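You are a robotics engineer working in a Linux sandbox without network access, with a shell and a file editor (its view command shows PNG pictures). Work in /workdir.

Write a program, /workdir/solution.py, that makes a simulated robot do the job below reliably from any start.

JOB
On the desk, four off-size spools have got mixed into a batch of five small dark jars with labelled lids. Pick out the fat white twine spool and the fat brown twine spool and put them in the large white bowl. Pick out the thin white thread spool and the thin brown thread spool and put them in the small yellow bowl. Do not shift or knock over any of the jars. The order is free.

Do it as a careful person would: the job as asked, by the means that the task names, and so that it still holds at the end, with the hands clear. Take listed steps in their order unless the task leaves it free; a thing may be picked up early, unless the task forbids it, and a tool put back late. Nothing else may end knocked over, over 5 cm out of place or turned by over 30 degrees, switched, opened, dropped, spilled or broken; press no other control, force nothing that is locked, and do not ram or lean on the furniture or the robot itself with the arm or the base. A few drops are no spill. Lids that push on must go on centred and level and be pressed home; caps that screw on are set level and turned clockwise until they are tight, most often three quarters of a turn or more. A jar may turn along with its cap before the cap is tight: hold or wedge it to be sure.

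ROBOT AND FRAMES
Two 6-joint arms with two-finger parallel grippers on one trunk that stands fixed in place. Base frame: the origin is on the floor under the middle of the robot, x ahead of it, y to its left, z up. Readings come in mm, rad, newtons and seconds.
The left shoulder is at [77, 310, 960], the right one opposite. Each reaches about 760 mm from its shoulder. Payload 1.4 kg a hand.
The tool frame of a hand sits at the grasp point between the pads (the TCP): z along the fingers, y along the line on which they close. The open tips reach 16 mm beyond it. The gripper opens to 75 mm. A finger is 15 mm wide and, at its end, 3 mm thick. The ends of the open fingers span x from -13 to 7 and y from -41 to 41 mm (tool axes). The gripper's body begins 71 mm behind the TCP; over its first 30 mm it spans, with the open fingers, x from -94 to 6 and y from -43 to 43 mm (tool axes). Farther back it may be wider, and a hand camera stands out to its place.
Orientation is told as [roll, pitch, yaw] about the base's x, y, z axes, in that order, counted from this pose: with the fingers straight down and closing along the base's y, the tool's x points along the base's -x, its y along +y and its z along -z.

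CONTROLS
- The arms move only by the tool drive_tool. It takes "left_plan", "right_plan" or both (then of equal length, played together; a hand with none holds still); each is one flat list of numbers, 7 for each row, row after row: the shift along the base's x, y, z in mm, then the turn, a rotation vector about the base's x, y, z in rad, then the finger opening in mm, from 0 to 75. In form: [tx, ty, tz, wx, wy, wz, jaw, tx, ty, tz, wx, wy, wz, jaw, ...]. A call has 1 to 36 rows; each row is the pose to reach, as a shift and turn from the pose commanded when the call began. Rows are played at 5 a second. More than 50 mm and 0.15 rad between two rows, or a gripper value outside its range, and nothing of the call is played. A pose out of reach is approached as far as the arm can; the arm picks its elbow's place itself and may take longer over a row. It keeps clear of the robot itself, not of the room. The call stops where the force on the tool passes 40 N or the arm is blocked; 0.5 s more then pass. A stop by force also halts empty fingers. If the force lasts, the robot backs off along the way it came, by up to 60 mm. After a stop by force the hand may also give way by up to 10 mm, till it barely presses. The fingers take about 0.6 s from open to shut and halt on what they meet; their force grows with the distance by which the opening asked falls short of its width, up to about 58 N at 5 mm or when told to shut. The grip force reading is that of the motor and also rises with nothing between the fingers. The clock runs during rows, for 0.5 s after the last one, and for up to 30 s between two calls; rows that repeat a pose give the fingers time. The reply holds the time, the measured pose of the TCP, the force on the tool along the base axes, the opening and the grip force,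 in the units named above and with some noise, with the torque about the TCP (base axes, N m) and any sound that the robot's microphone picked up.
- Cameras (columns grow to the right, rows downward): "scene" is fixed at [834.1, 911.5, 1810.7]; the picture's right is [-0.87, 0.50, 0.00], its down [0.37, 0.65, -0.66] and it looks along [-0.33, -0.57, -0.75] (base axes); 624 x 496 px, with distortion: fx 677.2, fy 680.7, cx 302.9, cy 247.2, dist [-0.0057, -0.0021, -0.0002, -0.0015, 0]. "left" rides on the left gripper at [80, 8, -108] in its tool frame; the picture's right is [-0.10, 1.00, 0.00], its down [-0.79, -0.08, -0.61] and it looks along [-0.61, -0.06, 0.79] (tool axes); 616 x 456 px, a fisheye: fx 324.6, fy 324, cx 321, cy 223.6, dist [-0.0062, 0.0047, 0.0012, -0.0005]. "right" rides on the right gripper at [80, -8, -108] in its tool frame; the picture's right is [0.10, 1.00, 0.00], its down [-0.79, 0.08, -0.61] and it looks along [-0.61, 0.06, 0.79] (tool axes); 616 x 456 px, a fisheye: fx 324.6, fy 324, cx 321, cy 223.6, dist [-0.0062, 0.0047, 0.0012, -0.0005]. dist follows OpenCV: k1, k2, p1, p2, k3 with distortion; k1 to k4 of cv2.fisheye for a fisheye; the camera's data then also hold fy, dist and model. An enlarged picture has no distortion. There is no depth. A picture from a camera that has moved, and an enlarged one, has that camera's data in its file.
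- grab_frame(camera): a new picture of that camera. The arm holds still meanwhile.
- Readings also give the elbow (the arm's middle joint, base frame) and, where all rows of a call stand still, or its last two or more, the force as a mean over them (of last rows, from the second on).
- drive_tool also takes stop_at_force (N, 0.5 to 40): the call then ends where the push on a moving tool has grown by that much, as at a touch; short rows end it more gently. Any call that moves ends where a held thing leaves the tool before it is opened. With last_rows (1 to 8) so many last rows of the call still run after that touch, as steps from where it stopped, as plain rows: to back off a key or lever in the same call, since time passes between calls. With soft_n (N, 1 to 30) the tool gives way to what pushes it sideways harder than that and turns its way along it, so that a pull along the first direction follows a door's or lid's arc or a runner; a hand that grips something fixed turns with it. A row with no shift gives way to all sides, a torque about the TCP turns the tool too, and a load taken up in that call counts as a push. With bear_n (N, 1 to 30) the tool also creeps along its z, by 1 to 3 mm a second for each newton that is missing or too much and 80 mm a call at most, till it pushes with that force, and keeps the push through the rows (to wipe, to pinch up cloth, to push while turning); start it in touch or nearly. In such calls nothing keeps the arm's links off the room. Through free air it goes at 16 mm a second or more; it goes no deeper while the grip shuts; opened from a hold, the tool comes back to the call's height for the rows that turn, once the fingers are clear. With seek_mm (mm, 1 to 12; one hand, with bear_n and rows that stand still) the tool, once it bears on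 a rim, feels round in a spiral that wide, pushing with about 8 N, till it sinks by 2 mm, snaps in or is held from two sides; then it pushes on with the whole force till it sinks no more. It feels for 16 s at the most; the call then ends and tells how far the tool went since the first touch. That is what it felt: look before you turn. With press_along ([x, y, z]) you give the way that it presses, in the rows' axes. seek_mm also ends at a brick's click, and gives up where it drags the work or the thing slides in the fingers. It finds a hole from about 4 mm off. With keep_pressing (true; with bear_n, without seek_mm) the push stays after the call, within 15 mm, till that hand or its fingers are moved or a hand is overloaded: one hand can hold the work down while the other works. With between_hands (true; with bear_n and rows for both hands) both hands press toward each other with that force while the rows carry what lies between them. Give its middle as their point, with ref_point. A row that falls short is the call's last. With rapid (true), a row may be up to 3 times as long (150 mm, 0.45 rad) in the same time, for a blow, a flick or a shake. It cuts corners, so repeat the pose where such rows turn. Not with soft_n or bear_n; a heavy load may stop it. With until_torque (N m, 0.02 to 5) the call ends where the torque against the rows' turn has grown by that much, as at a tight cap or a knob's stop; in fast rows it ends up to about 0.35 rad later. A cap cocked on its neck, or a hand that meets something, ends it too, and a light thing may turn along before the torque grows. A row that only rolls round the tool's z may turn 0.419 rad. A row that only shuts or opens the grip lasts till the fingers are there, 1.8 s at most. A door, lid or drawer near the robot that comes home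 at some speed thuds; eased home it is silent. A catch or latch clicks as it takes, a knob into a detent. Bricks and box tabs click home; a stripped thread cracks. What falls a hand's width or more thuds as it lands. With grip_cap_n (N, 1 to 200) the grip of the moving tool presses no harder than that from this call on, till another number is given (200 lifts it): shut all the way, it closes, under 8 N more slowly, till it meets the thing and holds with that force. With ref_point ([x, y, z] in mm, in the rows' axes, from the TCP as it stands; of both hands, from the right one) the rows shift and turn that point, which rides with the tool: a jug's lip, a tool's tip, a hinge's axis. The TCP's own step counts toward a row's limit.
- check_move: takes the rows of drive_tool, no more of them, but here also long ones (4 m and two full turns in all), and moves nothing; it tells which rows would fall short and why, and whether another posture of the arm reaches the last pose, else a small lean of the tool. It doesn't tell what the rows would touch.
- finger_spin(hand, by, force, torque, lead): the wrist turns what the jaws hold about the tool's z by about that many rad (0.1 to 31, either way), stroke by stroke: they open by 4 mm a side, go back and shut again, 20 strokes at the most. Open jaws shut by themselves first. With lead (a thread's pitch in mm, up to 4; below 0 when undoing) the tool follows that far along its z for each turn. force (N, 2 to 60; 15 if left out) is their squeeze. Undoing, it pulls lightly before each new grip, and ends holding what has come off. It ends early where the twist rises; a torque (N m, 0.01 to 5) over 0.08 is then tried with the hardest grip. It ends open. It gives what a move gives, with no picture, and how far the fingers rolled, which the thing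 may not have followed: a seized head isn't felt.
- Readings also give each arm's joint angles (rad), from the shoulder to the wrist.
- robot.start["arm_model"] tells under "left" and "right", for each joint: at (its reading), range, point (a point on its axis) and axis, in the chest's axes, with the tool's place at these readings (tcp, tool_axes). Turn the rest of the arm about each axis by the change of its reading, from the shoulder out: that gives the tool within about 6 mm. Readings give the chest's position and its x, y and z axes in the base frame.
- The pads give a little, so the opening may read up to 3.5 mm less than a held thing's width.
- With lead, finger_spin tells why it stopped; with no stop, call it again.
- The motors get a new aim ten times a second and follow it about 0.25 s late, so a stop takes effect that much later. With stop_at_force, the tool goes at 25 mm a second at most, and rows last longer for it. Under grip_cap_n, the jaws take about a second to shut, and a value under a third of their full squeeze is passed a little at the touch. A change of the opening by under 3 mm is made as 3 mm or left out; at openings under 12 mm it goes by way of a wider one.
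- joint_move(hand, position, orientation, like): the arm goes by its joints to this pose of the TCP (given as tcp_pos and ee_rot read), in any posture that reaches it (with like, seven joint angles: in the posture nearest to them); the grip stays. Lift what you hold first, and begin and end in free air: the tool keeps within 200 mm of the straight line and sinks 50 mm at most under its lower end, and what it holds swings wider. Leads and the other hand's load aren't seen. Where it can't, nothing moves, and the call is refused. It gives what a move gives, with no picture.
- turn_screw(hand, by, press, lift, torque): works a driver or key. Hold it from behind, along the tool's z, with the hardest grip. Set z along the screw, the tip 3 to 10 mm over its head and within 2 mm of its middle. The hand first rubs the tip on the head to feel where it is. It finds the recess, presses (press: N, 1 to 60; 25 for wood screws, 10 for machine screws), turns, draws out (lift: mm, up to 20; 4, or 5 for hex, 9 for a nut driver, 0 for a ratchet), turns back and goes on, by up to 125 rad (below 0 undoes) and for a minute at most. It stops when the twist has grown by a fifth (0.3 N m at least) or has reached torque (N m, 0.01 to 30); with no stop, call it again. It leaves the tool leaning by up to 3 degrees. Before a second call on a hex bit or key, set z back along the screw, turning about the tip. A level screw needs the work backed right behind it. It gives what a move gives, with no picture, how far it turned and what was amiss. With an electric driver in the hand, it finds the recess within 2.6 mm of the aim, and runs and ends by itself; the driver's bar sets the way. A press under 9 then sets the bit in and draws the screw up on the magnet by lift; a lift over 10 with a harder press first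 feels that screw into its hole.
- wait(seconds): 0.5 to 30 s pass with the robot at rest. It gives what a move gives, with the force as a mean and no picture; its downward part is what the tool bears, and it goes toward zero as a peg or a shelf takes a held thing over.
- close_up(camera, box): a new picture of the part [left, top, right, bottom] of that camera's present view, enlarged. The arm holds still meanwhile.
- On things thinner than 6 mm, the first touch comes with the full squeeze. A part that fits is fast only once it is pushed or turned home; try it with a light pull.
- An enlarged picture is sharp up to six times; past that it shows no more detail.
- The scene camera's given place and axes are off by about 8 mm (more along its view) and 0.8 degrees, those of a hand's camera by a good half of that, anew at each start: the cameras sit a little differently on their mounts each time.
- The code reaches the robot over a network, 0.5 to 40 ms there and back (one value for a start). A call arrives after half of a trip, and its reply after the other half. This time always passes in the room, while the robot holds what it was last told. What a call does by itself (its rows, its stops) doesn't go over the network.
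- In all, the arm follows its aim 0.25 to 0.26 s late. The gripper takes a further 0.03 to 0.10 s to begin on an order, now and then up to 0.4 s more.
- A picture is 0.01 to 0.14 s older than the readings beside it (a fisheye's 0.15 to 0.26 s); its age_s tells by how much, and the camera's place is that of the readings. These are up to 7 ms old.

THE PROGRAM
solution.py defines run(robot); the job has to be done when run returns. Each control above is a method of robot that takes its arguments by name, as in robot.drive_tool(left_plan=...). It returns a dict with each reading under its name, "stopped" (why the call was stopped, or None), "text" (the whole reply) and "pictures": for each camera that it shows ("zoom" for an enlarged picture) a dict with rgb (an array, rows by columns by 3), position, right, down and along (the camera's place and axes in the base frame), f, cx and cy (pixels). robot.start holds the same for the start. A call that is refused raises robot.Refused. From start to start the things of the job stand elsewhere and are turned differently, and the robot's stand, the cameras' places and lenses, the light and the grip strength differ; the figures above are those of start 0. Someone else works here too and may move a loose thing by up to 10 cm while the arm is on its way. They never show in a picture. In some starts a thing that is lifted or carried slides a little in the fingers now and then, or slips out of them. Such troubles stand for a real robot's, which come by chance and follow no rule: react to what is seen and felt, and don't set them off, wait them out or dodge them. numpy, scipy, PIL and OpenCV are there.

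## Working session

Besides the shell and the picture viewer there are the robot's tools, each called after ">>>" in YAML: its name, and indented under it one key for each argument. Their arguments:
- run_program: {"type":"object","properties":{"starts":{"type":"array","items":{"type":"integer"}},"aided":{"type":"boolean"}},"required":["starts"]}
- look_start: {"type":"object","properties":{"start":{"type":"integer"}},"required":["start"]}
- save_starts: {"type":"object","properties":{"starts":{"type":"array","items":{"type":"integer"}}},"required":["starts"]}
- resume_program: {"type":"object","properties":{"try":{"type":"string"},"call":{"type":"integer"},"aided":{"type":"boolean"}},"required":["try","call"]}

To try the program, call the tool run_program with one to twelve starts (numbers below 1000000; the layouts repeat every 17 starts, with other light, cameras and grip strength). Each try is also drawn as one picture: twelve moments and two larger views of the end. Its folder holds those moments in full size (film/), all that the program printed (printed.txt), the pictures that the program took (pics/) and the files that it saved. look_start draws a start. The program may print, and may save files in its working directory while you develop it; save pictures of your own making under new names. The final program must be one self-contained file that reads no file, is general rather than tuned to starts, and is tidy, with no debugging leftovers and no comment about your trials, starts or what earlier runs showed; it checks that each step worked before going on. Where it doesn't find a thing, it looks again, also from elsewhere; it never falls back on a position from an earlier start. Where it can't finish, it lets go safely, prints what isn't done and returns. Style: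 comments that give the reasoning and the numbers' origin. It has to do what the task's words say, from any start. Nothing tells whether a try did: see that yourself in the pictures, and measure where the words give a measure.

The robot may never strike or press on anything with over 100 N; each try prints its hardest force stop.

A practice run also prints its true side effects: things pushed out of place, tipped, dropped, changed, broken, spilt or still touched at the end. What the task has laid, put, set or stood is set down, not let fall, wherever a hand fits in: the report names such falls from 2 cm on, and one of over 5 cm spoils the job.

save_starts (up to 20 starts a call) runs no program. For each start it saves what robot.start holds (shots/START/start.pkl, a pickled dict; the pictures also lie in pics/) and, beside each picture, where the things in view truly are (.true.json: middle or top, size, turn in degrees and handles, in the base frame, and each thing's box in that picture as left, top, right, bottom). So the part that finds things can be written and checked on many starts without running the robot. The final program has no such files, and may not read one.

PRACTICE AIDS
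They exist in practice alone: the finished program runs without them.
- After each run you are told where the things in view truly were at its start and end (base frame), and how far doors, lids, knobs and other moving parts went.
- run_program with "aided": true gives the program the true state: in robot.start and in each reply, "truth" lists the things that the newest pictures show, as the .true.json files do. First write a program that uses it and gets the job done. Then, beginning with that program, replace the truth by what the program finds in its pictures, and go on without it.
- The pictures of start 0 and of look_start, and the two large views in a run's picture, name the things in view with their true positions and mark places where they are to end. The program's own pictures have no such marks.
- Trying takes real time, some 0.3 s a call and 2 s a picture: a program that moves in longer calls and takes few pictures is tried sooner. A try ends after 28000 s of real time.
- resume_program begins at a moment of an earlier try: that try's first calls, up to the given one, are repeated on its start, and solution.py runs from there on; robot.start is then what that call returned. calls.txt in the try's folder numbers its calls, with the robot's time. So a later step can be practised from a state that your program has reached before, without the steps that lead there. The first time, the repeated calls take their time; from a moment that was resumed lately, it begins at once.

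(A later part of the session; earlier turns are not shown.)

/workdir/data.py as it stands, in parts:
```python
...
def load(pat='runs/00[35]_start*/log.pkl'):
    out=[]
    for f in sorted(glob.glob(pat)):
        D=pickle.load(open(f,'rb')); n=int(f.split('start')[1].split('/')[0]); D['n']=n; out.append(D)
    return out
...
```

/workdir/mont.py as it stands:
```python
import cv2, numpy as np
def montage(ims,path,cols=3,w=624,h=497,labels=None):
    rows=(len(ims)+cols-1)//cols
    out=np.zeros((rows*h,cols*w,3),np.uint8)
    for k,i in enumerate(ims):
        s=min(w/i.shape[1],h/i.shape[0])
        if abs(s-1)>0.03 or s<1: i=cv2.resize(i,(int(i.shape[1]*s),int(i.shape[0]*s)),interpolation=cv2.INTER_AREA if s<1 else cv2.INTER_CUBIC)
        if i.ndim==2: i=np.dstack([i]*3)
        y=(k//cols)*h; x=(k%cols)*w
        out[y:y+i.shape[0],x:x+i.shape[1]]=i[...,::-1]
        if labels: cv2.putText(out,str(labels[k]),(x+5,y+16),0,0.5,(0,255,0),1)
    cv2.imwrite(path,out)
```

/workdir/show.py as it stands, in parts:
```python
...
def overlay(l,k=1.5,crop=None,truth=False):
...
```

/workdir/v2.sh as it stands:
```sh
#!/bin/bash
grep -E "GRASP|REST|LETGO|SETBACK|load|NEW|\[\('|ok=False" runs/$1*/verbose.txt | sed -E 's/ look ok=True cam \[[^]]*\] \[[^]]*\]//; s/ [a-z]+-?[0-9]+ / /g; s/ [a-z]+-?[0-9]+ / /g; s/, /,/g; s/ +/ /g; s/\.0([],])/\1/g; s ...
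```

>>> run_program:
  starts: [1,2,4,5,6,7,8,9,10,11]
  aided: true

```text
start 1: the program ran to its end; ended at 423 s after 176 calls; force stops 0; side effects: none; picture: runs/010_start1/film.png
truly, at the start (base frame, mm): twine spool middle [501.0, 60.0, 822.0], turned 0.0 degrees; bowl middle [516.0, 282.0, 786.0], turned -169.0 degrees; twine spool middle [510.0, -15.0, 822.0], turned 0.0 degrees; thread spool middle [600.0, -88.0, 817.0], turned -82.0 degrees; glazed bowl middle [571.0, -270.0, 786.0], turned -87.0 degrees; thread spool middle [550.0, -75.0, 817.0], turned -179.0 degrees; sequin jar middle [619.0, -8.0, 816.0], turned -131.0 degrees; sequin jar middle [660.0, -120.0, 816.0], turned 0.0 degrees; pocket folder middle [630.0, -50.0, 776.0], turned -91.0 degrees; pocket folder middle [635.0, -25.0, 788.0], turned -83.0 degrees; sequin jar middle [610.0, 65.0, 816.0], turned 0.0 degrees; pocket folder middle [640.0, -35.0, 782.0], turned -87.0 degrees; pocket folder middle [640.0, -55.0, 770.0], turned -85.0 degrees; pocket folder middle [645.0, -65.0, 764.0], turned -93.0 degrees; bead jar middle [690.0, -30.0, 816.0], turned 0.0 degrees
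truly, at the end (base frame, mm): twine spool middle [540.0, 283.0, 798.0], turned 38.0 degrees; bowl middle [516.0, 282.0, 786.0], turned -169.0 degrees; twine spool middle [493.0, 297.0, 800.0], turned 35.0 degrees; thread spool middle [556.0, -274.0, 795.0], turned -104.0 degrees; glazed bowl middle [570.0, -270.0, 786.0], turned -87.0 degrees; thread spool middle [585.0, -269.0, 793.0], turned 169.0 degrees; sequin jar middle [619.0, -8.0, 816.0], turned -131.0 degrees; floor lamp neck middle [548.0, -551.0, 1210.0], turned to -0.0 degrees (shut -100.0, open 0.0)
truly, parts that move: floor lamp power button slides from 0 (shut) to 2 (open) mm: -0 at the start, -0 to -0 on the way, -0 at the end; floor lamp neck turns from -100 (shut) to 0 (open) degrees: -0 at the start, -0 to -0 on the way, -0 at the end
Looking again, as things have moved where the brown thread spool is to go.
Looking again, as things have moved where the brown thread spool is to go.
Looking again, as the brown thread spool has turned in the fingers.
Done: all four spools have been seen in their bowls.
calls 176 looks 66 real 1450s cpu 229s {'drive_tool': 1026, 'grab_frame': 65, 'close_up': 20}

start 2: the program ran to its end; ended at 375 s after 176 calls; force stops 0; side effects: none; picture: runs/010_start2/film.png
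truly, at the start (base frame, mm): twine spool middle [501.0, 10.0, 822.0], turned 0.0 degrees; bowl middle [476.0, 253.0, 786.0], turned 88.0 degrees; twine spool middle [522.0, -66.0, 822.0], turned -85.0 degrees; thread spool middle [590.0, -158.0, 817.0], turned 143.0 degrees; glazed bowl middle [540.0, -321.0, 786.0], turned 4.0 degrees; thread spool middle [523.0, -123.0, 817.0], turned 148.0 degrees; sequin jar middle [611.0, -52.0, 816.0], turned -121.0 degrees; sequin jar middle [610.0, 15.0, 816.0], turned 0.0 degrees; pocket folder middle [630.0, -100.0, 776.0], turned -91.0 degrees; sequin jar middle [660.0, -170.0, 816.0], turned 0.0 degrees; pocket folder middle [635.0, -75.0, 788.0], turned -83.0 degrees; pocket folder middle [640.0, -85.0, 782.0], turned -87.0 degrees; pocket folder middle [640.0, -105.0, 770.0], turned -85.0 degrees; pocket folder middle [645.0, -115.0, 764.0], turned -93.0 degrees
truly, at the end (base frame, mm): twine spool middle [503.0, 250.0, 798.0], turned 67.0 degrees; bowl middle [476.0, 253.0, 786.0], turned 87.0 degrees; twine spool middle [450.0, 266.0, 801.0], turned -41.0 degrees; thread spool middle [529.0, -326.0, 793.0], turned 171.0 degrees; glazed bowl middle [540.0, -321.0, 786.0], turned 4.0 degrees; thread spool middle [554.0, -319.0, 793.0], turned 121.0 degrees; sequin jar middle [611.0, -52.0, 816.0], turned -121.0 degrees; floor lamp neck middle [548.0, -601.0, 1210.0], turned to -0.0 degrees (shut -100.0, open 0.0)
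truly, parts that move: floor lamp power button slides from 0 (shut) to 2 (open) mm: -0 at the start, -0 to -0 on the way, -0 at the end; floor lamp neck turns from -100 (shut) to 0 (open) degrees: -0 at the start, -0 to -0 on the way, -0 at the end
Looking again, as the white twine spool or a neighbour has been moved.
Done: all four spools have been seen in their bowls.
calls 176 looks 70 real 1223s cpu 180s {'drive_tool': 832, 'grab_frame': 59, 'close_up': 54}

start 4: the program ran to its end; ended at 342 s after 146 calls; force stops 0; side effects: none; picture: runs/010_start4/film.png
truly, at the start (base frame, mm): twine spool middle [551.0, 60.0, 822.0], turned 0.0 degrees; bowl middle [543.0, 350.0, 786.0], turned -81.0 degrees; twine spool middle [570.0, -39.0, 822.0], turned -130.0 degrees; thread spool middle [558.0, -102.0, 817.0], turned 5.0 degrees; glazed bowl middle [552.0, -281.0, 786.0], turned -100.0 degrees; thread spool middle [633.0, -124.0, 817.0], turned -82.0 degrees; sequin jar middle [645.0, -58.0, 816.0], turned 107.0 degrees
truly, at the end (base frame, mm): twine spool middle [567.0, 349.0, 798.0], turned 27.0 degrees; bowl middle [543.0, 350.0, 786.0], turned -81.0 degrees; twine spool middle [534.0, 393.0, 804.0], turned -147.0 degrees; thread spool middle [565.0, -281.0, 794.0], turned -17.0 degrees; glazed bowl middle [552.0, -281.0, 786.0], turned -100.0 degrees; thread spool middle [537.0, -280.0, 795.0], turned -121.0 degrees; sequin jar middle [645.0, -58.0, 816.0], turned 107.0 degrees; floor lamp power button middle [614.0, -560.0, 985.0], slid to -0.0 (shut 0.0, open 2.0); floor lamp neck middle [598.0, -551.0, 1210.0], turned to -0.0 degrees (shut -100.0, open 0.0)
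truly, parts that move: floor lamp power button slides from 0 (shut) to 2 (open) mm: -0 at the start, -0 to -0 on the way, -0 at the end; floor lamp neck turns from -100 (shut) to 0 (open) degrees: -0 at the start, -0 to -0 on the way, -0 at the end
Looking again, as things have moved where the brown twine spool is to go.
Done: all four spools have been seen in their bowls.
calls 146 looks 51 real 1125s cpu 167s {'drive_tool': 786, 'grab_frame': 53, 'close_up': 22}

start 5: the program ran to its end; ended at 418 s after 184 calls; force stops 0; side effects: thread was dropped, not set down; thread spool was let fall 5 cm into its place; picture: runs/010_start5/film.png
truly, at the start (base frame, mm): twine spool middle [501.0, 10.0, 822.0], turned 0.0 degrees; bowl middle [594.0, 195.0, 786.0], turned 98.0 degrees; twine spool middle [533.0, -81.0, 822.0], turned -104.0 degrees; thread spool middle [517.0, -191.0, 817.0], turned -143.0 degrees; glazed bowl middle [576.0, -361.0, 786.0], turned 19.0 degrees; thread spool middle [568.0, -184.0, 817.0], turned -34.0 degrees; sequin jar middle [621.0, -55.0, 816.0], turned 107.0 degrees; sequin jar middle [660.0, -170.0, 816.0], turned 0.0 degrees; pocket folder middle [630.0, -100.0, 776.0], turned -91.0 degrees; sequin jar middle [610.0, 15.0, 816.0], turned 0.0 degrees; pocket folder middle [635.0, -75.0, 788.0], turned -83.0 degrees; pocket folder middle [640.0, -85.0, 782.0], turned -87.0 degrees; pocket folder middle [640.0, -105.0, 770.0], turned -85.0 degrees; pocket folder middle [645.0, -115.0, 764.0], turned -93.0 degrees
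truly, at the end (base frame, mm): twine spool middle [618.0, 190.0, 800.0], turned 21.0 degrees; bowl middle [594.0, 195.0, 786.0], turned 98.0 degrees; twine spool middle [565.0, 204.0, 801.0], turned -94.0 degrees; thread spool middle [589.0, -365.0, 793.0], turned -175.0 degrees; glazed bowl middle [576.0, -361.0, 786.0], turned 19.0 degrees; thread spool middle [563.0, -362.0, 793.0], turned -39.0 degrees; sequin jar middle [621.0, -55.0, 816.0], turned 107.0 degrees; floor lamp power button middle [564.0, -610.0, 985.0], slid to -0.0 (shut 0.0, open 2.0); floor lamp neck middle [548.0, -601.0, 1210.0], turned to -0.0 degrees (shut -100.0, open 0.0)
truly, parts that move: floor lamp power button slides from 0 (shut) to 2 (open) mm: -0 at the start, -0 to -0 on the way, -0 at the end; floor lamp neck turns from -100 (shut) to 0 (open) degrees: -0 at the start, -0 to -0 on the way, -0 at the end
Looking again, as the brown thread spool or a neighbour has been moved.
Looking again, as things have moved where the white thread spool is to go.
Looking again, as things have moved where the white thread spool is to go.
Looking again, as the white thread spool has turned in the fingers.
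Looking again, as things have moved where the white thread spool is to go.
Looking again, as the right hand has met something on its way down.
Done: all four spools have been seen in their bowls.
calls 184 looks 69 real 1375s cpu 206s {'drive_tool': 988, 'grab_frame': 63, 'close_up': 15}

start 6: the program ran to its end; ended at 319 s after 150 calls; force stops 0; side effects: none; picture: runs/010_start6/film.png
truly, at the start (base frame, mm): twine spool middle [551.0, 60.0, 822.0], turned 0.0 degrees; bowl middle [536.0, 315.0, 786.0], turned 40.0 degrees; twine spool middle [557.0, -34.0, 822.0], turned 113.0 degrees; thread spool middle [592.0, -133.0, 817.0], turned 123.0 degrees; glazed bowl middle [534.0, -310.0, 786.0], turned -173.0 degrees; thread spool middle [648.0, -126.0, 817.0], turned -132.0 degrees; sequin jar middle [637.0, -34.0, 816.0], turned -145.0 degrees
truly, at the end (base frame, mm): twine spool middle [562.0, 315.0, 798.0], turned 28.0 degrees; bowl middle [536.0, 315.0, 786.0], turned 40.0 degrees; twine spool middle [510.0, 307.0, 800.0], turned 142.0 degrees; thread spool middle [549.0, -311.0, 793.0], turned 109.0 degrees; glazed bowl middle [534.0, -310.0, 786.0], turned -173.0 degrees; thread spool middle [521.0, -314.0, 795.0], turned -155.0 degrees; sequin jar middle [637.0, -34.0, 816.0], turned -145.0 degrees; floor lamp power button middle [614.0, -560.0, 985.0], slid to -0.0 (shut 0.0, open 2.0); floor lamp neck middle [598.0, -551.0, 1210.0], turned to -0.0 degrees (shut -100.0, open 0.0)
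truly, parts that move: floor lamp power button slides from 0 (shut) to 2 (open) mm: -0 at the start, -0 to -0 on the way, -0 at the end; floor lamp neck turns from -100 (shut) to 0 (open) degrees: -0 at the start, -0 to -0 on the way, -0 at the end
Looking again, as the brown twine spool or a neighbour has been moved.
Done: all four spools have been seen in their bowls.
calls 150 looks 54 real 1082s cpu 156s {'drive_tool': 747, 'grab_frame': 56, 'close_up': 23}

start 7: the program ran to its end; ended at 320 s after 146 calls; force stops 0; side effects: none; picture: runs/010_start7/film.png
truly, at the start (base frame, mm): twine spool middle [501.0, 10.0, 822.0], turned 0.0 degrees; bowl middle [504.0, 184.0, 786.0], turned 85.0 degrees; twine spool middle [508.0, -87.0, 822.0], turned -132.0 degrees; thread spool middle [538.0, -175.0, 817.0], turned -159.0 degrees; glazed bowl middle [526.0, -361.0, 786.0], turned 62.0 degrees; thread spool middle [587.0, -133.0, 817.0], turned -21.0 degrees; sequin jar middle [588.0, -67.0, 816.0], turned -140.0 degrees; sequin jar middle [610.0, 15.0, 816.0], turned 0.0 degrees; pocket folder middle [630.0, -100.0, 776.0], turned -91.0 degrees; sequin jar middle [660.0, -170.0, 816.0], turned 0.0 degrees; pocket folder middle [635.0, -75.0, 788.0], turned -83.0 degrees; pocket folder middle [640.0, -85.0, 782.0], turned -87.0 degrees; pocket folder middle [640.0, -105.0, 770.0], turned -85.0 degrees; pocket folder middle [645.0, -115.0, 764.0], turned -93.0 degrees
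truly, at the end (base frame, mm): twine spool middle [529.0, 180.0, 800.0], turned 17.0 degrees; bowl middle [504.0, 184.0, 786.0], turned 85.0 degrees; twine spool middle [481.0, 194.0, 800.0], turned -136.0 degrees; thread spool middle [539.0, -364.0, 794.0], turned -180.0 degrees; glazed bowl middle [526.0, -361.0, 786.0], turned 62.0 degrees; thread spool middle [512.0, -354.0, 795.0], turned -48.0 degrees; sequin jar middle [588.0, -67.0, 816.0], turned -140.0 degrees; floor lamp neck middle [548.0, -601.0, 1210.0], turned to -0.0 degrees (shut -100.0, open 0.0)
truly, parts that move: floor lamp power button slides from 0 (shut) to 2 (open) mm: -0 at the start, -0 to -0 on the way, -0 at the end; floor lamp neck turns from -100 (shut) to 0 (open) degrees: -0 at the start, -0 to -0 on the way, -0 at the end
Looking again, as the brown twine spool or a neighbour has been moved.
Done: all four spools have been seen in their bowls.
calls 146 looks 52 real 1037s cpu 159s {'drive_tool': 710, 'grab_frame': 51, 'close_up': 21}

start 8: the program ran to its end; ended at 351 s after 162 calls; force stops 0; side effects: none; picture: runs/010_start8/film.png
truly, at the start (base frame, mm): twine spool middle [501.0, 10.0, 822.0], turned 0.0 degrees; bowl middle [500.0, 257.0, 786.0], turned 48.0 degrees; twine spool middle [515.0, -94.0, 822.0], turned -130.0 degrees; thread spool middle [517.0, -181.0, 817.0], turned -59.0 degrees; glazed bowl middle [525.0, -343.0, 786.0], turned 14.0 degrees; thread spool middle [591.0, -133.0, 817.0], turned 22.0 degrees; sequin jar middle [727.0, -150.0, 816.0], turned -30.0 degrees; sequin jar middle [660.0, -170.0, 816.0], turned 0.0 degrees; sequin jar middle [610.0, 15.0, 816.0], turned 0.0 degrees; pocket folder middle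 [630.0, -100.0, 776.0], turned -91.0 degrees; pocket folder middle [635.0, -75.0, 788.0], turned -83.0 degrees; pocket folder middle [640.0, -105.0, 770.0], turned -85.0 degrees; pocket folder middle [640.0, -85.0, 782.0], turned -87.0 degrees; pocket folder middle [645.0, -115.0, 764.0], turned -93.0 degrees; floor lamp power button middle [564.0, -610.0, 985.0], slid to -0.0 (shut 0.0, open 2.0); tab box middle [700.0, -295.0, 787.0], turned -80.0 degrees
truly, at the end (base frame, mm): twine spool middle [527.0, 258.0, 800.0], turned 28.0 degrees; bowl middle [500.0, 257.0, 786.0], turned 48.0 degrees; twine spool middle [474.0, 256.0, 800.0], turned -95.0 degrees; thread spool middle [541.0, -341.0, 793.0], turned -83.0 degrees; glazed bowl middle [525.0, -343.0, 786.0], turned 14.0 degrees; thread spool middle [514.0, -351.0, 793.0], turned -3.0 degrees; sequin jar middle [727.0, -150.0, 816.0], turned -30.0 degrees; floor lamp power button middle [564.0, -610.0, 985.0], slid to -0.0 (shut 0.0, open 2.0); floor lamp neck middle [548.0, -601.0, 1210.0], turned to -0.0 degrees (shut -100.0, open 0.0)
truly, parts that move: floor lamp power button slides from 0 (shut) to 2 (open) mm: -0 at the start, -0 to -0 on the way, -0 at the end; floor lamp neck turns from -100 (shut) to 0 (open) degrees: -0 at the start, -0 to -0 on the way, -0 at the end
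Looking again, as the brown thread spool or a neighbour has been moved.
Done: all four spools have been seen in their bowls.
calls 162 looks 63 real 1172s cpu 186s {'drive_tool': 790, 'grab_frame': 55, 'close_up': 52}

start 9: the program ran to its end; ended at 296 s after 141 calls; force stops 0; side effects: none; picture: runs/010_start9/film.png
truly, at the start (base frame, mm): twine spool middle [501.0, 60.0, 822.0], turned 0.0 degrees; bowl middle [485.0, 244.0, 786.0], turned 3.0 degrees; twine spool middle [512.0, -24.0, 822.0], turned 123.0 degrees; thread spool middle [517.0, -107.0, 817.0], turned 122.0 degrees; glazed bowl middle [525.0, -287.0, 786.0], turned 46.0 degrees; thread spool middle [571.0, -129.0, 817.0], turned 111.0 degrees; sequin jar middle [587.0, -51.0, 816.0], turned 14.0 degrees; sequin jar middle [660.0, -120.0, 816.0], turned 0.0 degrees; pocket folder middle [630.0, -50.0, 776.0], turned -91.0 degrees; pocket folder middle [635.0, -25.0, 788.0], turned -83.0 degrees; pocket folder middle [640.0, -35.0, 782.0], turned -87.0 degrees; pocket folder middle [640.0, -55.0, 770.0], turned -85.0 degrees; sequin jar middle [610.0, 65.0, 816.0], turned 0.0 degrees
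truly, at the end (base frame, mm): twine spool middle [511.0, 240.0, 798.0], turned 21.0 degrees; bowl middle [485.0, 244.0, 786.0], turned 3.0 degrees; twine spool middle [459.0, 250.0, 800.0], turned 148.0 degrees; thread spool middle [539.0, -286.0, 793.0], turned 106.0 degrees; glazed bowl middle [525.0, -287.0, 786.0], turned 46.0 degrees; thread spool middle [513.0, -294.0, 793.0], turned 97.0 degrees; sequin jar middle [587.0, -51.0, 816.0], turned 14.0 degrees; floor lamp neck middle [548.0, -551.0, 1210.0], turned to -0.0 degrees (shut -100.0, open 0.0)
truly, parts that move: floor lamp power button slides from 0 (shut) to 2 (open) mm: -0 at the start, -0 to -0 on the way, -0 at the end; floor lamp neck turns from -100 (shut) to 0 (open) degrees: -0 at the start, -0 to -0 on the way, -0 at the end
Looking again, as the brown twine spool or a neighbour has been moved.
Done: all four spools have been seen in their bowls.
calls 141 looks 49 real 1010s cpu 146s {'drive_tool': 711, 'grab_frame': 46, 'close_up': 21}

start 10: the program ran to its end; ended at 306 s after 142 calls; force stops 0; side effects: none; picture: runs/010_start10/film.png
truly, at the start (base frame, mm): twine spool middle [501.0, 10.0, 822.0], turned 0.0 degrees; bowl middle [650.0, 213.0, 786.0], turned 43.0 degrees; twine spool middle [508.0, -82.0, 822.0], turned -119.0 degrees; thread spool middle [509.0, -189.0, 817.0], turned 7.0 degrees; glazed bowl middle [481.0, -362.0, 786.0], turned 88.0 degrees; thread spool middle [591.0, -171.0, 817.0], turned -39.0 degrees; sequin jar middle [600.0, -104.0, 816.0], turned -64.0 degrees; sequin jar middle [660.0, -170.0, 816.0], turned 0.0 degrees; pocket folder middle [630.0, -100.0, 776.0], turned -91.0 degrees; sequin jar middle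 [610.0, 15.0, 816.0], turned 0.0 degrees; pocket folder middle [635.0, -75.0, 788.0], turned -83.0 degrees; pocket folder middle [640.0, -85.0, 782.0], turned -87.0 degrees; pocket folder middle [640.0, -105.0, 770.0], turned -85.0 degrees; pocket folder middle [645.0, -115.0, 764.0], turned -93.0 degrees
truly, at the end (base frame, mm): twine spool middle [674.0, 210.0, 798.0], turned 67.0 degrees; bowl middle [650.0, 213.0, 786.0], turned 43.0 degrees; twine spool middle [623.0, 223.0, 801.0], turned -87.0 degrees; thread spool middle [494.0, -369.0, 793.0], turned -18.0 degrees; glazed bowl middle [481.0, -362.0, 786.0], turned 88.0 degrees; thread spool middle [471.0, -355.0, 793.0], turned -56.0 degrees; sequin jar middle [600.0, -104.0, 816.0], turned -64.0 degrees; floor lamp power button middle [564.0, -610.0, 985.0], slid to -0.0 (shut 0.0, open 2.0); floor lamp neck middle [548.0, -601.0, 1210.0], turned to -0.0 degrees (shut -100.0, open 0.0)
truly, parts that move: floor lamp power button slides from 0 (shut) to 2 (open) mm: -0 at the start, -0 to -0 on the way, -0 at the end; floor lamp neck turns from -100 (shut) to 0 (open) degrees: -0 at the start, -0 to -0 on the way, -0 at the end
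Looking again, as the white twine spool or a neighbour has been moved.
Done: all four spools have been seen in their bowls.
calls 142 looks 51 real 996s cpu 144s {'drive_tool': 689, 'grab_frame': 50, 'close_up': 17}

start 11: the program ran to its end; ended at 291 s after 136 calls; force stops 0; side effects: none; picture: runs/010_start11/film.png
truly, at the start (base frame, mm): twine spool middle [501.0, 10.0, 822.0], turned 0.0 degrees; bowl middle [483.0, 224.0, 786.0], turned 136.0 degrees; twine spool middle [502.0, -72.0, 822.0], turned 9.0 degrees; thread spool middle [551.0, -162.0, 817.0], turned -180.0 degrees; glazed bowl middle [590.0, -355.0, 786.0], turned 81.0 degrees; thread spool middle [599.0, -167.0, 817.0], turned 22.0 degrees; sequin jar middle [612.0, -42.0, 816.0], turned 165.0 degrees; sequin jar middle [610.0, 15.0, 816.0], turned 0.0 degrees; pocket folder middle [630.0, -100.0, 776.0], turned -91.0 degrees; sequin jar middle [660.0, -170.0, 816.0], turned 0.0 degrees; pocket folder middle [635.0, -75.0, 788.0], turned -83.0 degrees; pocket folder middle [640.0, -85.0, 782.0], turned -87.0 degrees; pocket folder middle [640.0, -105.0, 770.0], turned -85.0 degrees; pocket folder middle [645.0, -115.0, 764.0], turned -93.0 degrees
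truly, at the end (base frame, mm): twine spool middle [509.0, 221.0, 798.0], turned 23.0 degrees; bowl middle [483.0, 224.0, 786.0], turned 136.0 degrees; twine spool middle [459.0, 230.0, 800.0], turned 55.0 degrees; thread spool middle [602.0, -358.0, 793.0], turned 158.0 degrees; glazed bowl middle [590.0, -355.0, 786.0], turned 81.0 degrees; thread spool middle [578.0, -347.0, 793.0], turned -8.0 degrees; sequin jar middle [612.0, -42.0, 816.0], turned 165.0 degrees; floor lamp power button middle [564.0, -610.0, 985.0], slid to -0.0 (shut 0.0, open 2.0); floor lamp neck middle [548.0, -601.0, 1210.0], turned to -0.0 degrees (shut -100.0, open 0.0)
truly, parts that move: floor lamp power button slides from 0 (shut) to 2 (open) mm: -0 at the start, -0 to -0 on the way, -0 at the end; floor lamp neck turns from -100 (shut) to 0 (open) degrees: -0 at the start, -0 to -0 on the way, -0 at the end
Done: all four spools have been seen in their bowls.
calls 136 looks 48 real 937s cpu 141s {'drive_tool': 646, 'grab_frame': 46, 'close_up': 19}
```

```bash
cd /workdir; ./v2.sh 010_start5 | awk '/GRASP white thread/{f=1} f'; echo; ./v2.sh 010_start1/ 2>/dev/null | head -0; grep -E "GRASP|REST|LETGO|SETBACK|load|NEW|\[\('|ok=False" runs/010_start1/verbose.txt | sed -E 's/ look ok=True cam \[[^]]*\] \[[^]]*\]//; s/ [a-z]+-?[0-9]+ / /g; s/ [a-z]+-?[0-9]+ / /g; s/, /,/g; s/ +/ /g; s/\.0([],])/\1/g; s/ spool//g' | cut -c1-150 | awk '/GRASP brown thread/{f=1} f'
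```

```text
GRASP white thread [564.4,-222.5,817] [ 0. -0. 1.] ('tilt',30,'yaw',8.7,'bearing',8.7,'open',50.6,'room',12.0) 0.8s
REST [552.8,-386.5,797] wish [570.2,-398.9,785.5] tilt 30.0 yaw -11.0 0.7s
 load [1.3,0,7.4] [-0.5 -0. -0.87] 0.29 at [553.7,-376.7,866.1] tilt 0.8 TRUE [([558,-338,866],1)]
REST [552.6,-387,797.3] wish [570,-399.4,785.5] tilt 30.0 yaw -11.0 0.7s
 load [1.3,0,7.4] [-0.5 -0. -0.87] 0.3 at [554.4,-386.5,857.4] tilt 0.9 TRUE [([559,-348,858],1)]
 load [1.3,0,7.4] [-0.5 -0. -0.87] 0.34 at [553.2,-388.3,828] tilt 0.0 TRUE [([558,-350,828],0)]
 load [1.3,0,5.9] [ 0.46 -0. -0.89] 0.17 at [552.4,-388.4,800.9] tilt 57.6 TRUE [([558,-350,799],0)]
SETBACK things have moved where the white thread is to go
REST [539.9,-399.6,809.9] wish [569.7,-399.6,785.5] tilt 38.0 yaw 48.9 0.8s
 load [1.3,0,7.4] [-0.5 -0. -0.87] 0.25 at [541.2,-403.3,866.6] tilt 10.8 TRUE []
REST [548.8,-392,798] wish [571.2,-399.5,785.5] tilt 30.0 yaw -11.0 0.8s
 load [1.3,0,7.4] [-0.5 -0. -0.87] 0.33 at [548.9,-391.9,853.6] tilt 1.5 TRUE [([555,-354,853],1)]
 load [1.3,0,7.4] [-0.5 -0. -0.87] 0.34 at [551.7,-389.7,830.3] tilt 0.5 TRUE [([559,-352,830],0)]
 load [1.3,0,7.4] [-0.5 -0. -0.87] 0.3 at [545.8,-389.6,822] tilt 0.9 TRUE [([553,-352,821],1)]
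 load [4.3,0,7.4] [ 0.46 -0. -0.89] 0.2 at [548.4,-392.6,800] tilt 58.1 TRUE [([559,-355,801],1)]
SETBACK things have moved where the white thread is to go
REST [544,-384.7,807.9] wish [571.4,-399.6,785.5] tilt 34.0 yaw -86.0 0.9s
 load [4.3,0,7.4] [ 0.46 -0. -0.89] 0.2 at [555.2,-389.8,872.2] tilt 64.4 TRUE [([560,-352,874],8)]
REST [541.1,-397,807.3] wish [570.9,-399.5,785.5] tilt 38.0 yaw 49.0 0.8s
 load [1.3,0,7.4] [-0.5 -0. -0.87] 0.26 at [536.4,-394.8,838.7] tilt 8.3 TRUE []
SETBACK the white thread has turned in the fingers
REST [549,-394.2,797.8] wish [571.3,-399.2,785.5] tilt 30.0 yaw -26.0 0.8s
 load [1.3,0,7.4] [-0.5 -0. -0.87] 0.23 at [555.5,-396.3,870] tilt 3.2 TRUE [([559,-357,870],3)]
REST [548.1,-394.9,797.5] wish [570.5,-399.9,785.5] tilt 30.0 yaw -11.1 0.7s
 load [1.3,0,7.4] [-0.5 -0. -0.87] 0.34 at [544.7,-389.4,841.9] tilt 2.0 TRUE [([548,-351,842],2)]
 load [1.3,0,7.4] [-0.5 -0. -0.87] 0.3 at [547.4,-395.1,842.2] tilt 0.2 TRUE [([551,-356,842],0)]
 load [1.3,0,7.4] [-0.5 -0. -0.87] 0.29 at [552.8,-395.9,833.9] tilt 1.9 TRUE [([557,-357,834],2)]
 load [1.3,0,7.4] [-0.5 -0. -0.87] 0.29 at [545.5,-395.3,829.8] tilt 0.1 TRUE [([549,-357,830],0)]
 load [1.3,0,10.4] [ 0.46 -0. -0.89] 0.16 at [548.3,-397.2,800.2] tilt 57.3 TRUE []
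SETBACK things have moved where the white thread is to go
REST [544.9,-385,806] wish [569.7,-399.9,785.5] tilt 38.0 yaw -86.1 0.7s
 load [-0.2,0,10.4] [ 0.96 -0. -0.29] 0.18 at [554.8,-388.5,875.4] tilt 114.0 TRUE []
REST [570,-400.2,832.5] wish [570,-400.2,785.5] tilt 18.0 yaw -11.1 0.8s
 load [-0.2,0,10.4] [ 0.96 -0. -0.29] 0.24 at [568.3,-395.3,871.7] tilt 90.9 TRUE [([570,-356,874],12)]
REST [570.1,-399.9,832.4] wish [570.1,-399.9,785.5] tilt 18.0 yaw -11.1 0.7s
 load [-0.2,0,10.4] [ 0.96 -0. -0.29] 0.24 at [569,-398.8,844.6] tilt 91.0 TRUE [([571,-359,847],12)]
 load [-0.2,0,10.4] [ 0.96 -0. -0.29] 0.24 at [570.6,-398.9,844.5] tilt 91.4 TRUE [([573,-360,847],12)]
 load [-0.2,0,10.4] [ 0.96 -0. -0.29] 0.24 at [572.2,-399.4,844.3] tilt 92.2 TRUE [([575,-360,847],11)]
SETBACK the right hand has met something on its way down
REST [568.9,-399.8,833.1] wish [568.9,-399.8,785.5] tilt 18.0 yaw -11.1 0.7s
 load [-0.2,0,10.4] [ 0.96 -0. -0.29] 0.24 at [570.1,-401.4,858.7] tilt 90.7 TRUE [([573,-362,861],12)]
REST [568.5,-399.8,833.4] wish [568.5,-399.8,785.5] tilt 18.0 yaw -11.1 0.7s
 load [-0.2,0,10.4] [ 0.96 -0. -0.29] 0.26 at [569.5,-402,844.5] tilt 91.2 TRUE [([573,-363,847],12)]
 load [-0.2,0,11.9] [ 0.96 -0. -0.29] 0.26 at [570.1,-401.9,843] tilt 91.8 TRUE [([573,-363,847],11)]
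 load [-0.2,0,11.9] [ 0.96 -0. -0.29] 0.27 at [570.3,-401.6,842.9] tilt 92.7 TRUE []
LETGO gap 0.0
 #180 L65 j0 wtw0 [('white thread',[-15.9,0.9,-47.7])] 4.9s

GRASP brown thread [599.6,-67.3,817] [-0. 0. 1.] ('tilt',30,'yaw',23.3,'bearing',23.3,'open',50.6,'room',12.0) 0.7s
REST [542.3,-253.5,800.8] wish [569.7,-253.5,785.5] tilt 30.0 yaw 5.2 0.8s
 load [4.7,0,10.6] [-0.51 -0. -0.86] 0.31 at [544.3,-245.1,862.3] tilt 0.7 TRUE [([543,-262,862],1)]
REST [541.8,-252.8,801.7] wish [569.2,-252.8,785.5] tilt 30.0 yaw 5.3 0.8s
 load [4.7,0,10.6] [-0.51 -0. -0.86] 0.33 at [542.2,-249.9,861.6] tilt 0.3 TRUE [([541,-267,862],0)]
 load [4.7,0,10.6] [-0.51 -0. -0.86] 0.34 at [544.9,-254.1,845.3] tilt 1.1 TRUE [([543,-271,846],1)]
 load [4.7,0,10.6] [-0.51 -0. -0.86] 0.27 at [541.7,-255.2,823.1] tilt 0.3 TRUE [([540,-273,824],0)]
 load [6.2,0,13.6] [ 0.45 -0. -0.89] 0.17 at [543.2,-255.3,801.5] tilt 57.4 TRUE [([542,-273,806],0)]
SETBACK things have moved where the brown thread is to go
REST [536.5,-247.7,809.4] wish [568.8,-252.7,785.5] tilt 34.0 yaw -69.7 0.8s
 load [4.7,0,12.1] [-0.51 -0. -0.86] 0.16 at [537.5,-254.3,880.6] tilt 8.7 TRUE [([543,-267,883],10)]
REST [544,-240.8,801.9] wish [568.9,-253.2,785.5] tilt 30.0 yaw -9.8 0.8s
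 load [4.7,0,10.6] [-0.51 -0. -0.86] 0.3 at [540.1,-231.7,842.6] tilt 3.3 TRUE [([541,-250,844],5)]
 load [4.7,0,10.6] [-0.51 -0. -0.86] 0.28 at [546.4,-238.7,870.9] tilt 0.7 TRUE [([548,-257,871],2)]
 load [4.7,0,10.6] [-0.51 -0. -0.86] 0.32 at [544.8,-240.6,856.4] tilt 0.5 TRUE [([546,-259,856],2)]
 load [4.7,0,10.6] [-0.51 -0. -0.86] 0.31 at [548.8,-240.7,840.9] tilt 1.1 TRUE [([550,-259,841],1)]
 load [4.7,0,10.6] [-0.51 -0. -0.86] 0.29 at [545.9,-242.8,820.2] tilt 1.1 TRUE [([547,-260,821],2)]
 load [6.2,0,13.6] [ 0.45 -0. -0.89] 0.22 at [546.3,-243.9,800] tilt 57.1 TRUE [([547,-261,804],1)]
SETBACK things have moved where the brown thread is to go
REST [537.4,-250.5,809.1] wish [569.7,-253,785.5] tilt 38.0 yaw -69.7 0.7s
 load [6.2,0,13.6] [ 0.45 -0. -0.89] 0.22 at [543.1,-254.6,877.9] tilt 69.5 TRUE [([547,-267,881],13)]
REST [569.4,-253.5,835.4] wish [569.4,-253.5,785.5] tilt 58.0 yaw 5.2 0.7s
 load [4.7,0,10.6] [-0.51 -0. -0.86] 0.18 at [569.5,-246.2,847.2] tilt 23.6 TRUE [([571,-263,847],23)]
SETBACK the brown thread has turned in the fingers
REST [544.4,-268.1,802.8] wish [569.3,-253.2,785.5] tilt 30.0 yaw 20.2 0.7s
 #157 L56 j40 wtw5 [('white thread',[5.8,0.1,0.4])] 4.9s
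 load [4.7,0,10.6] [-0.51 -0. -0.86] 0.3 at [545.1,-267.1,883.4] tilt 1.9 TRUE [([543,-286,884],2)]
REST [548.7,-262.6,797.3] wish [568.6,-252.6,785.5] tilt 30.0 yaw 5.3 0.7s
 load [4.7,0,10.6] [-0.51 -0. -0.86] 0.31 at [550.1,-267.3,858.3] tilt 1.4 TRUE [([548,-285,859],1)]
 load [4.7,0,10.6] [-0.51 -0. -0.86] 0.3 at [549.9,-264.2,857.8] tilt 0.7 TRUE [([547,-282,859],1)]
 load [4.7,0,10.6] [-0.51 -0. -0.86] 0.29 at [548,-261,829.5] tilt 0.7 TRUE [([546,-278,830],0)]
 load [4.7,0,10.6] [-0.51 -0. -0.86] 0.23 at [549.2,-260.6,812.7] tilt 0.7 TRUE [([547,-278,813],0)]
 load [4.7,0,10.6] [-0.51 -0. -0.86] 0.23 at [551.1,-261.2,800.5] tilt 0.7 TRUE [([549,-279,801],0),([586,-269,793],0)]
LETGO gap 3.2
 #171 L62 j50 wtw0 [('brown thread',[5.1,4.1,-5.3])] 7.0s
 #174 L63 j61 wtw0 [('white thread',[1.3,5.3,-0.6])] 5.6s
```

```bash
cd /workdir && cat held.py; python held.py '010*' 2>&1 | cut -c1-170 | head -70
```

```text
from main import *
import pickle,glob,sys
TN={'white bowl':'bowl','yellow bowl':'glazed bowl'}
def carries(pattern):
    """yields (run, name, initial load Thing, [(i, look, true middle in tool frame, true tilt, predicted tilt)])"""
    for f in sorted(glob.glob(f'runs/{pattern}/looks.pkl')):
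        L=pickle.load(open(f,'rb')); cur=None
        for i,l in enumerate(L):
            if l.get('load'):
                if cur is None or cur[1]!=l['load'][0]:
                    p=[k for k in L[:i] if 'side' in k][-1]; n,m,a,s=[t for t in p['after'] if t[0]==l['load'][0]][0]
                    cur=(f.split('/')[1],n,Thing(n,(m-p['position'])@p['axes']*(1,0,1),a@p['axes']),[])
                b=[t for t in l['after'] if t[0]==BOWL_FOR[cur[1]]][0]
                tb=[t for t in l['truth'] or [] if t['name']==TN[b[0]]]
                guess=l['position']+l['axes']@cur[2].middle
                ts=[t for t in l['truth'] or [] if t['name']==cur[1].split(' ',1)[1]]
                if tb and ts and l['ok']:
                    off=(b[1]-tb[0]['centre'])*(1,1,0); t=min(ts,key=lambda t:np.linalg.norm(t['centre']+off-guess))
                    cur[3].append((i,l,(t['centre']+off-l['position'])@l['axes'],t['tilt'],np.degrees(np.arccos((l['axes']@cur[2].axis)[2]))))
            elif cur and 'side' in l: yield cur; cur=None
        if cur: yield cur
if __name__=='__main__':
    for run,n,T,seq in carries(sys.argv[1]):
        print(run,n,T.middle.round(1),' '.join(f'L{i}:{(m-T.middle)[[0,2]].round().astype(int).tolist()}t{t}/{p:.0f}'.replace(' ','') for i,l,m,t,p in seq[:12]))
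010_start1 white twine spool [ 6.1  0.  10.3] L6:[0,-2]t0/1 L7:[0,-2]t1/1 L8:[0,-2]t1/0 L9:[-1,-1]t0/0 L10:[-1,-1]t0/0
010_start1 brown twine spool [2.6 0.  8.7] L17:[3,-1]t1/1 L18:[2,-1]t1/2 L19:[2,0]t0/1 L20:[2,0]t1/1 L21:[3,-1]t1/1 L22:[3,0]t0/1
010_start1 white thread spool [ 7.6 -0.  10.4] L30:[0,-4]t2/2 L31:[-1,-3]t1/0 L32:[-1,-4]t0/1 L33:[0,-4]t1/1 L34:[-3,-2]t1/1
010_start1 brown thread spool [ 7.9  0.  11.5] L42:[0,-2]t1/1 L43:[-1,-3]t0/0 L44:[0,-3]t1/1 L45:[0,-4]t0/0 L46:[-1,-3]t0/0 L47:[-3,-3]t10/9 L48:[-4,-2]t5/3 L49:[-4,0]t2/
010_start10 white twine spool [4.2 0.  7.5] L7:[-1,-2]t1/1 L8:[-1,0]t1/1 L9:[-1,-2]t1/1 L10:[-1,-2]t1/1
010_start10 brown twine spool [6.4 0.  7.3] L17:[0,-2]t1/1 L18:[1,-2]t1/0 L19:[0,-2]t0/1 L20:[1,-2]t1/1 L21:[1,-2]t0/1 L22:[0,-1]t1/0
010_start10 brown thread spool [4.1 0.  8.9] L31:[1,-1]t1/0 L32:[2,-1]t1/1 L33:[1,-2]t0/0 L34:[-1,-1]t0/1 L35:[-2,1]t1/1
010_start10 white thread spool [ 4.4 -0.  10.4] L42:[-3,1]t1/1 L43:[-3,1]t1/1 L44:[-4,2]t0/0 L45:[-4,0]t0/1 L46:[-3,-1]t0/1
010_start11 white twine spool [ 6.1 -0.   9.1] L5:[-4,0]t1/0 L6:[-4,-1]t2/1 L7:[-4,-1]t1/0 L8:[-5,0]t0/0 L9:[-4,-1]t0/1
010_start11 brown twine spool [5.3 0.  7.5] L16:[-1,-1]t1/0 L17:[-1,-2]t2/2 L18:[0,-1]t0/0 L19:[-1,-1]t1/0 L20:[0,-1]t1/0 L21:[0,0]t1/1
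010_start11 brown thread spool [5.4 0.  8.2] L29:[-1,-4]t1/1 L30:[-1,-4]t1/1 L31:[-1,-4]t0/0 L32:[-1,-4]t0/1
010_start11 white thread spool [ 5.5 -0.   8.3] L39:[-1,-4]t1/1 L40:[0,-4]t1/1 L41:[-1,-4]t1/1 L42:[-1,-4]t0/0 L43:[-1,-3]t0/0
010_start2 white twine spool [ 3.7 -0.   8.8] L23:[-1,-2]t1/1 L24:[-1,-1]t1/1 L25:[-3,0]t0/0 L26:[-3,0]t0/1 L27:[-3,1]t1/0 L28:[-3,0]t0/0
010_start2 brown twine spool [5.8 0.  8.7] L36:[-4,2]t1/1 L37:[-4,2]t1/1 L38:[-3,1]t0/1 L39:[-3,0]t1/1 L40:[-2,-1]t2/0
010_start2 white thread spool [4.6 0.  8.7] L49:[0,-4]t1/1 L50:[0,-4]t0/0 L51:[-1,-4]t0/1 L52:[0,-4]t0/0 L53:[-1,-4]t1/1
010_start2 brown thread spool [3.1 0.  8.7] L61:[0,-4]t1/1 L62:[0,-4]t1/1 L63:[0,-5]t1/0 L64:[0,-3]t1/0 L65:[0,-4]t1/0
010_start4 white twine spool [ 5.5 -0.   8.2] L5:[-2,-3]t1/1 L6:[-1,-2]t1/1 L7:[-1,-1]t1/0 L8:[-3,-2]t1/0 L9:[-4,-2]t1/1
010_start4 brown twine spool [6.7 0.  6.4] L16:[-2,1]t1/1 L17:[-2,1]t1/1 L18:[0,-1]t0/1 L19:[0,-1]t28/29 L20:[-1,-1]t28/29 L21:[0,-1]t28/29 L22:[0,-1]t27/29 L23:[0,0]t27/
010_start4 brown thread spool [ 5.  -0.   8.5] L31:[0,-1]t1/1 L32:[1,-1]t2/1 L33:[1,-2]t0/0 L34:[-1,0]t0/1 L35:[-3,1]t2/1
010_start4 white thread spool [3.8 0.  8.7] L41:[4,0]t2/2 L42:[4,0]t0/1 L43:[4,1]t0/0 L44:[3,1]t1/1 L45:[4,0]t1/1 L46:[4,0]t1/1
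010_start5 white twine spool [ 6.1 -0.   8.3] L5:[-3,0]t2/2 L6:[-3,0]t1/1 L7:[-4,0]t1/1 L8:[-3,0]t1/0
010_start5 brown twine spool [4.7 0.  7. ] L15:[-1,2]t1/1 L16:[-1,3]t1/1 L17:[-1,2]t0/1 L18:[-1,1]t0/1 L19:[-1,2]t1/1
010_start5 brown thread spool [ 4.1 -0.   7.7] L28:[-1,-4]t2/1 L29:[-1,-4]t1/1 L30:[-1,-3]t1/0 L31:[-1,-3]t1/0
010_start5 white thread spool [ 3.5 -0.  10.5] L39:[-1,-4]t1/1 L40:[-1,-4]t1/1 L41:[-1,-4]t0/0 L42:[-1,-3]t0/1 L43:[-4,-1]t10/11 L44:[-3,-2]t1/1 L45:[-5,-1]t0/0 L46:[-4,-
010_start6 white twine spool [5.6 0.  8.3] L5:[-2,-2]t2/1 L6:[-3,-2]t2/1 L7:[-2,-2]t1/0 L8:[-3,-1]t1/0 L9:[-3,-2]t1/0
010_start6 brown twine spool [ 8.2 -0.  11.7] L20:[0,-1]t0/1 L21:[0,-1]t1/1 L22:[0,-1]t1/1 L23:[1,0]t0/0 L24:[1,-1]t0/0 L25:[1,0]t0/0
010_start6 brown thread spool [3.2 0.  8.3] L33:[-1,-3]t1/0 L34:[-1,-4]t2/2 L35:[-4,-1]t0/0 L36:[-5,-1]t1/1 L37:[-4,-1]t1/1 L38:[-5,-1]t1/1
010_start6 white thread spool [ 6.2 -0.   7.9] L45:[0,-2]t1/1 L46:[0,-3]t1/1 L47:[0,-3]t1/0 L48:[0,-2]t1/1 L49:[-3,-2]t1/1
010_start7 white twine spool [4.8 0.  8.3] L5:[-1,-1]t0/1 L6:[-2,0]t2/1 L7:[-3,0]t1/0 L8:[-1,0]t0/1 L9:[-3,0]t0/0
010_start7 brown twine spool [10.1 -0.   9.5] L19:[-3,-4]t3/3 L20:[-3,-3]t2/1 L21:[-2,-3]t1/1 L22:[-3,-4]t1/1 L23:[-3,-3]t1/0
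010_start7 brown thread spool [5.  0.  7.6] L31:[-1,-3]t1/1 L32:[-1,-3]t1/1 L33:[-1,-4]t0/1 L34:[-2,-3]t0/1 L35:[-5,-1]t0/1
010_start7 white thread spool [3.7 0.  7.9] L43:[2,-1]t2/2 L44:[2,-2]t2/1 L45:[1,0]t0/1 L46:[1,-2]t1/1 L47:[1,-2]t1/1
010_start8 white twine spool [4.6 0.  8.6] L11:[-1,-3]t1/1 L12:[-1,-2]t2/1 L13:[-3,0]t1/1 L14:[-3,-1]t1/1 L15:[-4,-1]t1/0
010_start8 brown twine spool [8.6 0.  7.7] L24:[2,-1]t1/2 L25:[2,-1]t2/2 L26:[3,-1]t1/1 L27:[2,-1]t1/1 L28:[2,0]t1/1 L29:[2,0]t1/1 L30:[3,0]t1/0
010_start8 brown thread spool [ 7.3 -0.  10.2] L40:[1,-2]t0/0 L41:[1,-2]t1/1 L42:[0,-2]t1/0 L43:[0,-3]t1/1 L44:[1,-3]t1/0 L45:[-3,0]t2/1
010_start8 white thread spool [ 3.8 -0.   8. ] L52:[1,0]t1/1 L53:[1,-1]t1/2 L54:[1,-2]t0/1 L55:[1,-1]t1/1 L56:[1,-1]t1/1 L57:[2,-1]t1/0 L58:[-2,0]t1/0
010_start9 white twine spool [ 5.7 -0.   8. ] L5:[-3,1]t0/0 L6:[-2,0]t2/1 L7:[-3,0]t0/0 L8:[-3,0]t0/1 L9:[-3,0]t0/0
010_start9 brown twine spool [ 4.3 -0.   8.1] L17:[1,-1]t0/0 L18:[1,-1]t0/0 L19:[1,-1]t1/1 L20:[1,-1]t0/0 L21:[1,0]t1/1
010_start9 brown thread spool [4.6 0.  8. ] L28:[0,-3]t1/1 L29:[0,-3]t1/1 L30:[0,-3]t0/0 L31:[0,-3]t0/0 L32:[0,-2]t0/0
010_start9 white thread spool [ 4.7 -0.   8.4] L40:[0,-4]t0/0 L41:[0,-3]t2/2 L42:[0,-3]t1/1 L43:[0,-4]t0/0 L44:[-5,-1]t0/1
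```

```bash
cd /workdir && ./v2.sh 010_start4 | awk '/GRASP brown twine/{f=1} /GRASP .* thread/{if(f)exit} f'; grep -c look runs/010_start5/verbose.txt; grep -B1 "load.*0.46" runs/010_start5/verbose.txt | grep -oE "L[0-9]+"; grep -B1 "load.*0.45" runs/010_start1/verbose.txt | grep -oE "L[0-9]+"
```

```text
GRASP brown twine [574.8,-56.2,822] [ 0. -0. 1.] ('tilt',42,'yaw',-46.7,'bearing',-34.7,'open',73,'room',12.0) 0.5s
REST [510.8,338.9,803.4] wish [546.1,331,786] tilt 42.0 yaw 18.6 0.7s
 load [4.3,0,5.6] [-0.68 0. -0.74] 0.27 at [506.8,331.1,891.5] tilt 0.9 TRUE [([504,352,890],1)]
REST [511,339.2,803.4] wish [546.3,331.4,786] tilt 42.0 yaw 18.7 0.7s
 load [4.3,0,5.6] [-0.68 0. -0.74] 0.26 at [512.1,340.6,877.7] tilt 0.5 TRUE [([509,360,876],1)]
 #59 L18 j17 j0 [('white twine',[-19.4,0.6,5.4])] 6.6s
 load [4.3,0,5.6] [-0.68 0. -0.74] 0.28 at [514.1,342.1,851.1] tilt 1.1 TRUE [([509,360,850],0)]
SETBACK things have moved where the brown twine is to go
REST [534.2,378.2,815.6] wish [546,331.2,786] tilt 14.0 yaw -71.3 0.7s
 load [4.3,0,5.6] [-0.68 0. -0.74] 0.27 at [540.7,381.5,886.6] tilt 28.9 TRUE [([536,402,886],28)]
REST [534.2,378.2,815.5] wish [546,331.2,786] tilt 14.0 yaw -71.3 0.7s
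 load [4.3,0,5.6] [-0.68 0. -0.74] 0.31 at [532.9,379.1,857.6] tilt 29.2 TRUE [([528,399,857],28)]
 load [4.3,0,5.6] [-0.68 0. -0.74] 0.31 at [533.5,376.9,844.4] tilt 28.8 TRUE [([529,398,844],28)]
 load [4.3,0,5.6] [-0.68 0. -0.74] 0.3 at [535.5,376.7,824.5] tilt 28.6 TRUE [([532,398,824],27)]
 load [4.3,0,5.6] [-0.68 0. -0.74] 0.29 at [535.3,376.2,816.9] tilt 28.6 TRUE [([532,397,816],27)]
LETGO gap 1.7
 #75 L24 j0 j0 [('white twine',[21.8,-0.8,-6.2]),('brown twine',[1.2,-2.7,-9.8])] 11.4s
69
L42
L47
L48
L55
L46
L53
L54
```

```bash
cd /workdir && cat > pair.py <<'E'
# pair.py run:id ... : raw and overlay crops round the fingers
import sys
from show import *
ims=[];lab=[]; crop=eval(sys.argv[1]); W=370
for a in sys.argv[2:]:
    run,i=a.split(':'); l=pickle.load(open(f'runs/{run}/looks.pkl','rb'))[int(i)]
    k=W/(crop[2]-crop[0])
    ims.append(overlay(l,k,crop))
    im=cv2.resize(l['pic']['rgb'],None,fx=k,fy=k,interpolation=cv2.INTER_CUBIC); im=(255*(im/255.)**.75).astype(np.uint8)
    ims.append(im[int(crop[1]*k):int(crop[3]*k),int(crop[0]*k):int(crop[2]*k)]); lab+=[a,'']
montage(ims,'tmp/m.png',4,W,int((crop[3]-crop[1])*k),lab)
E
python pair.py "(210,90,430,340)" 010_start4:17 010_start4:18 010_start5:41 010_start5:42 010_start1:45 010_start1:46
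```

```text
(no output)
```

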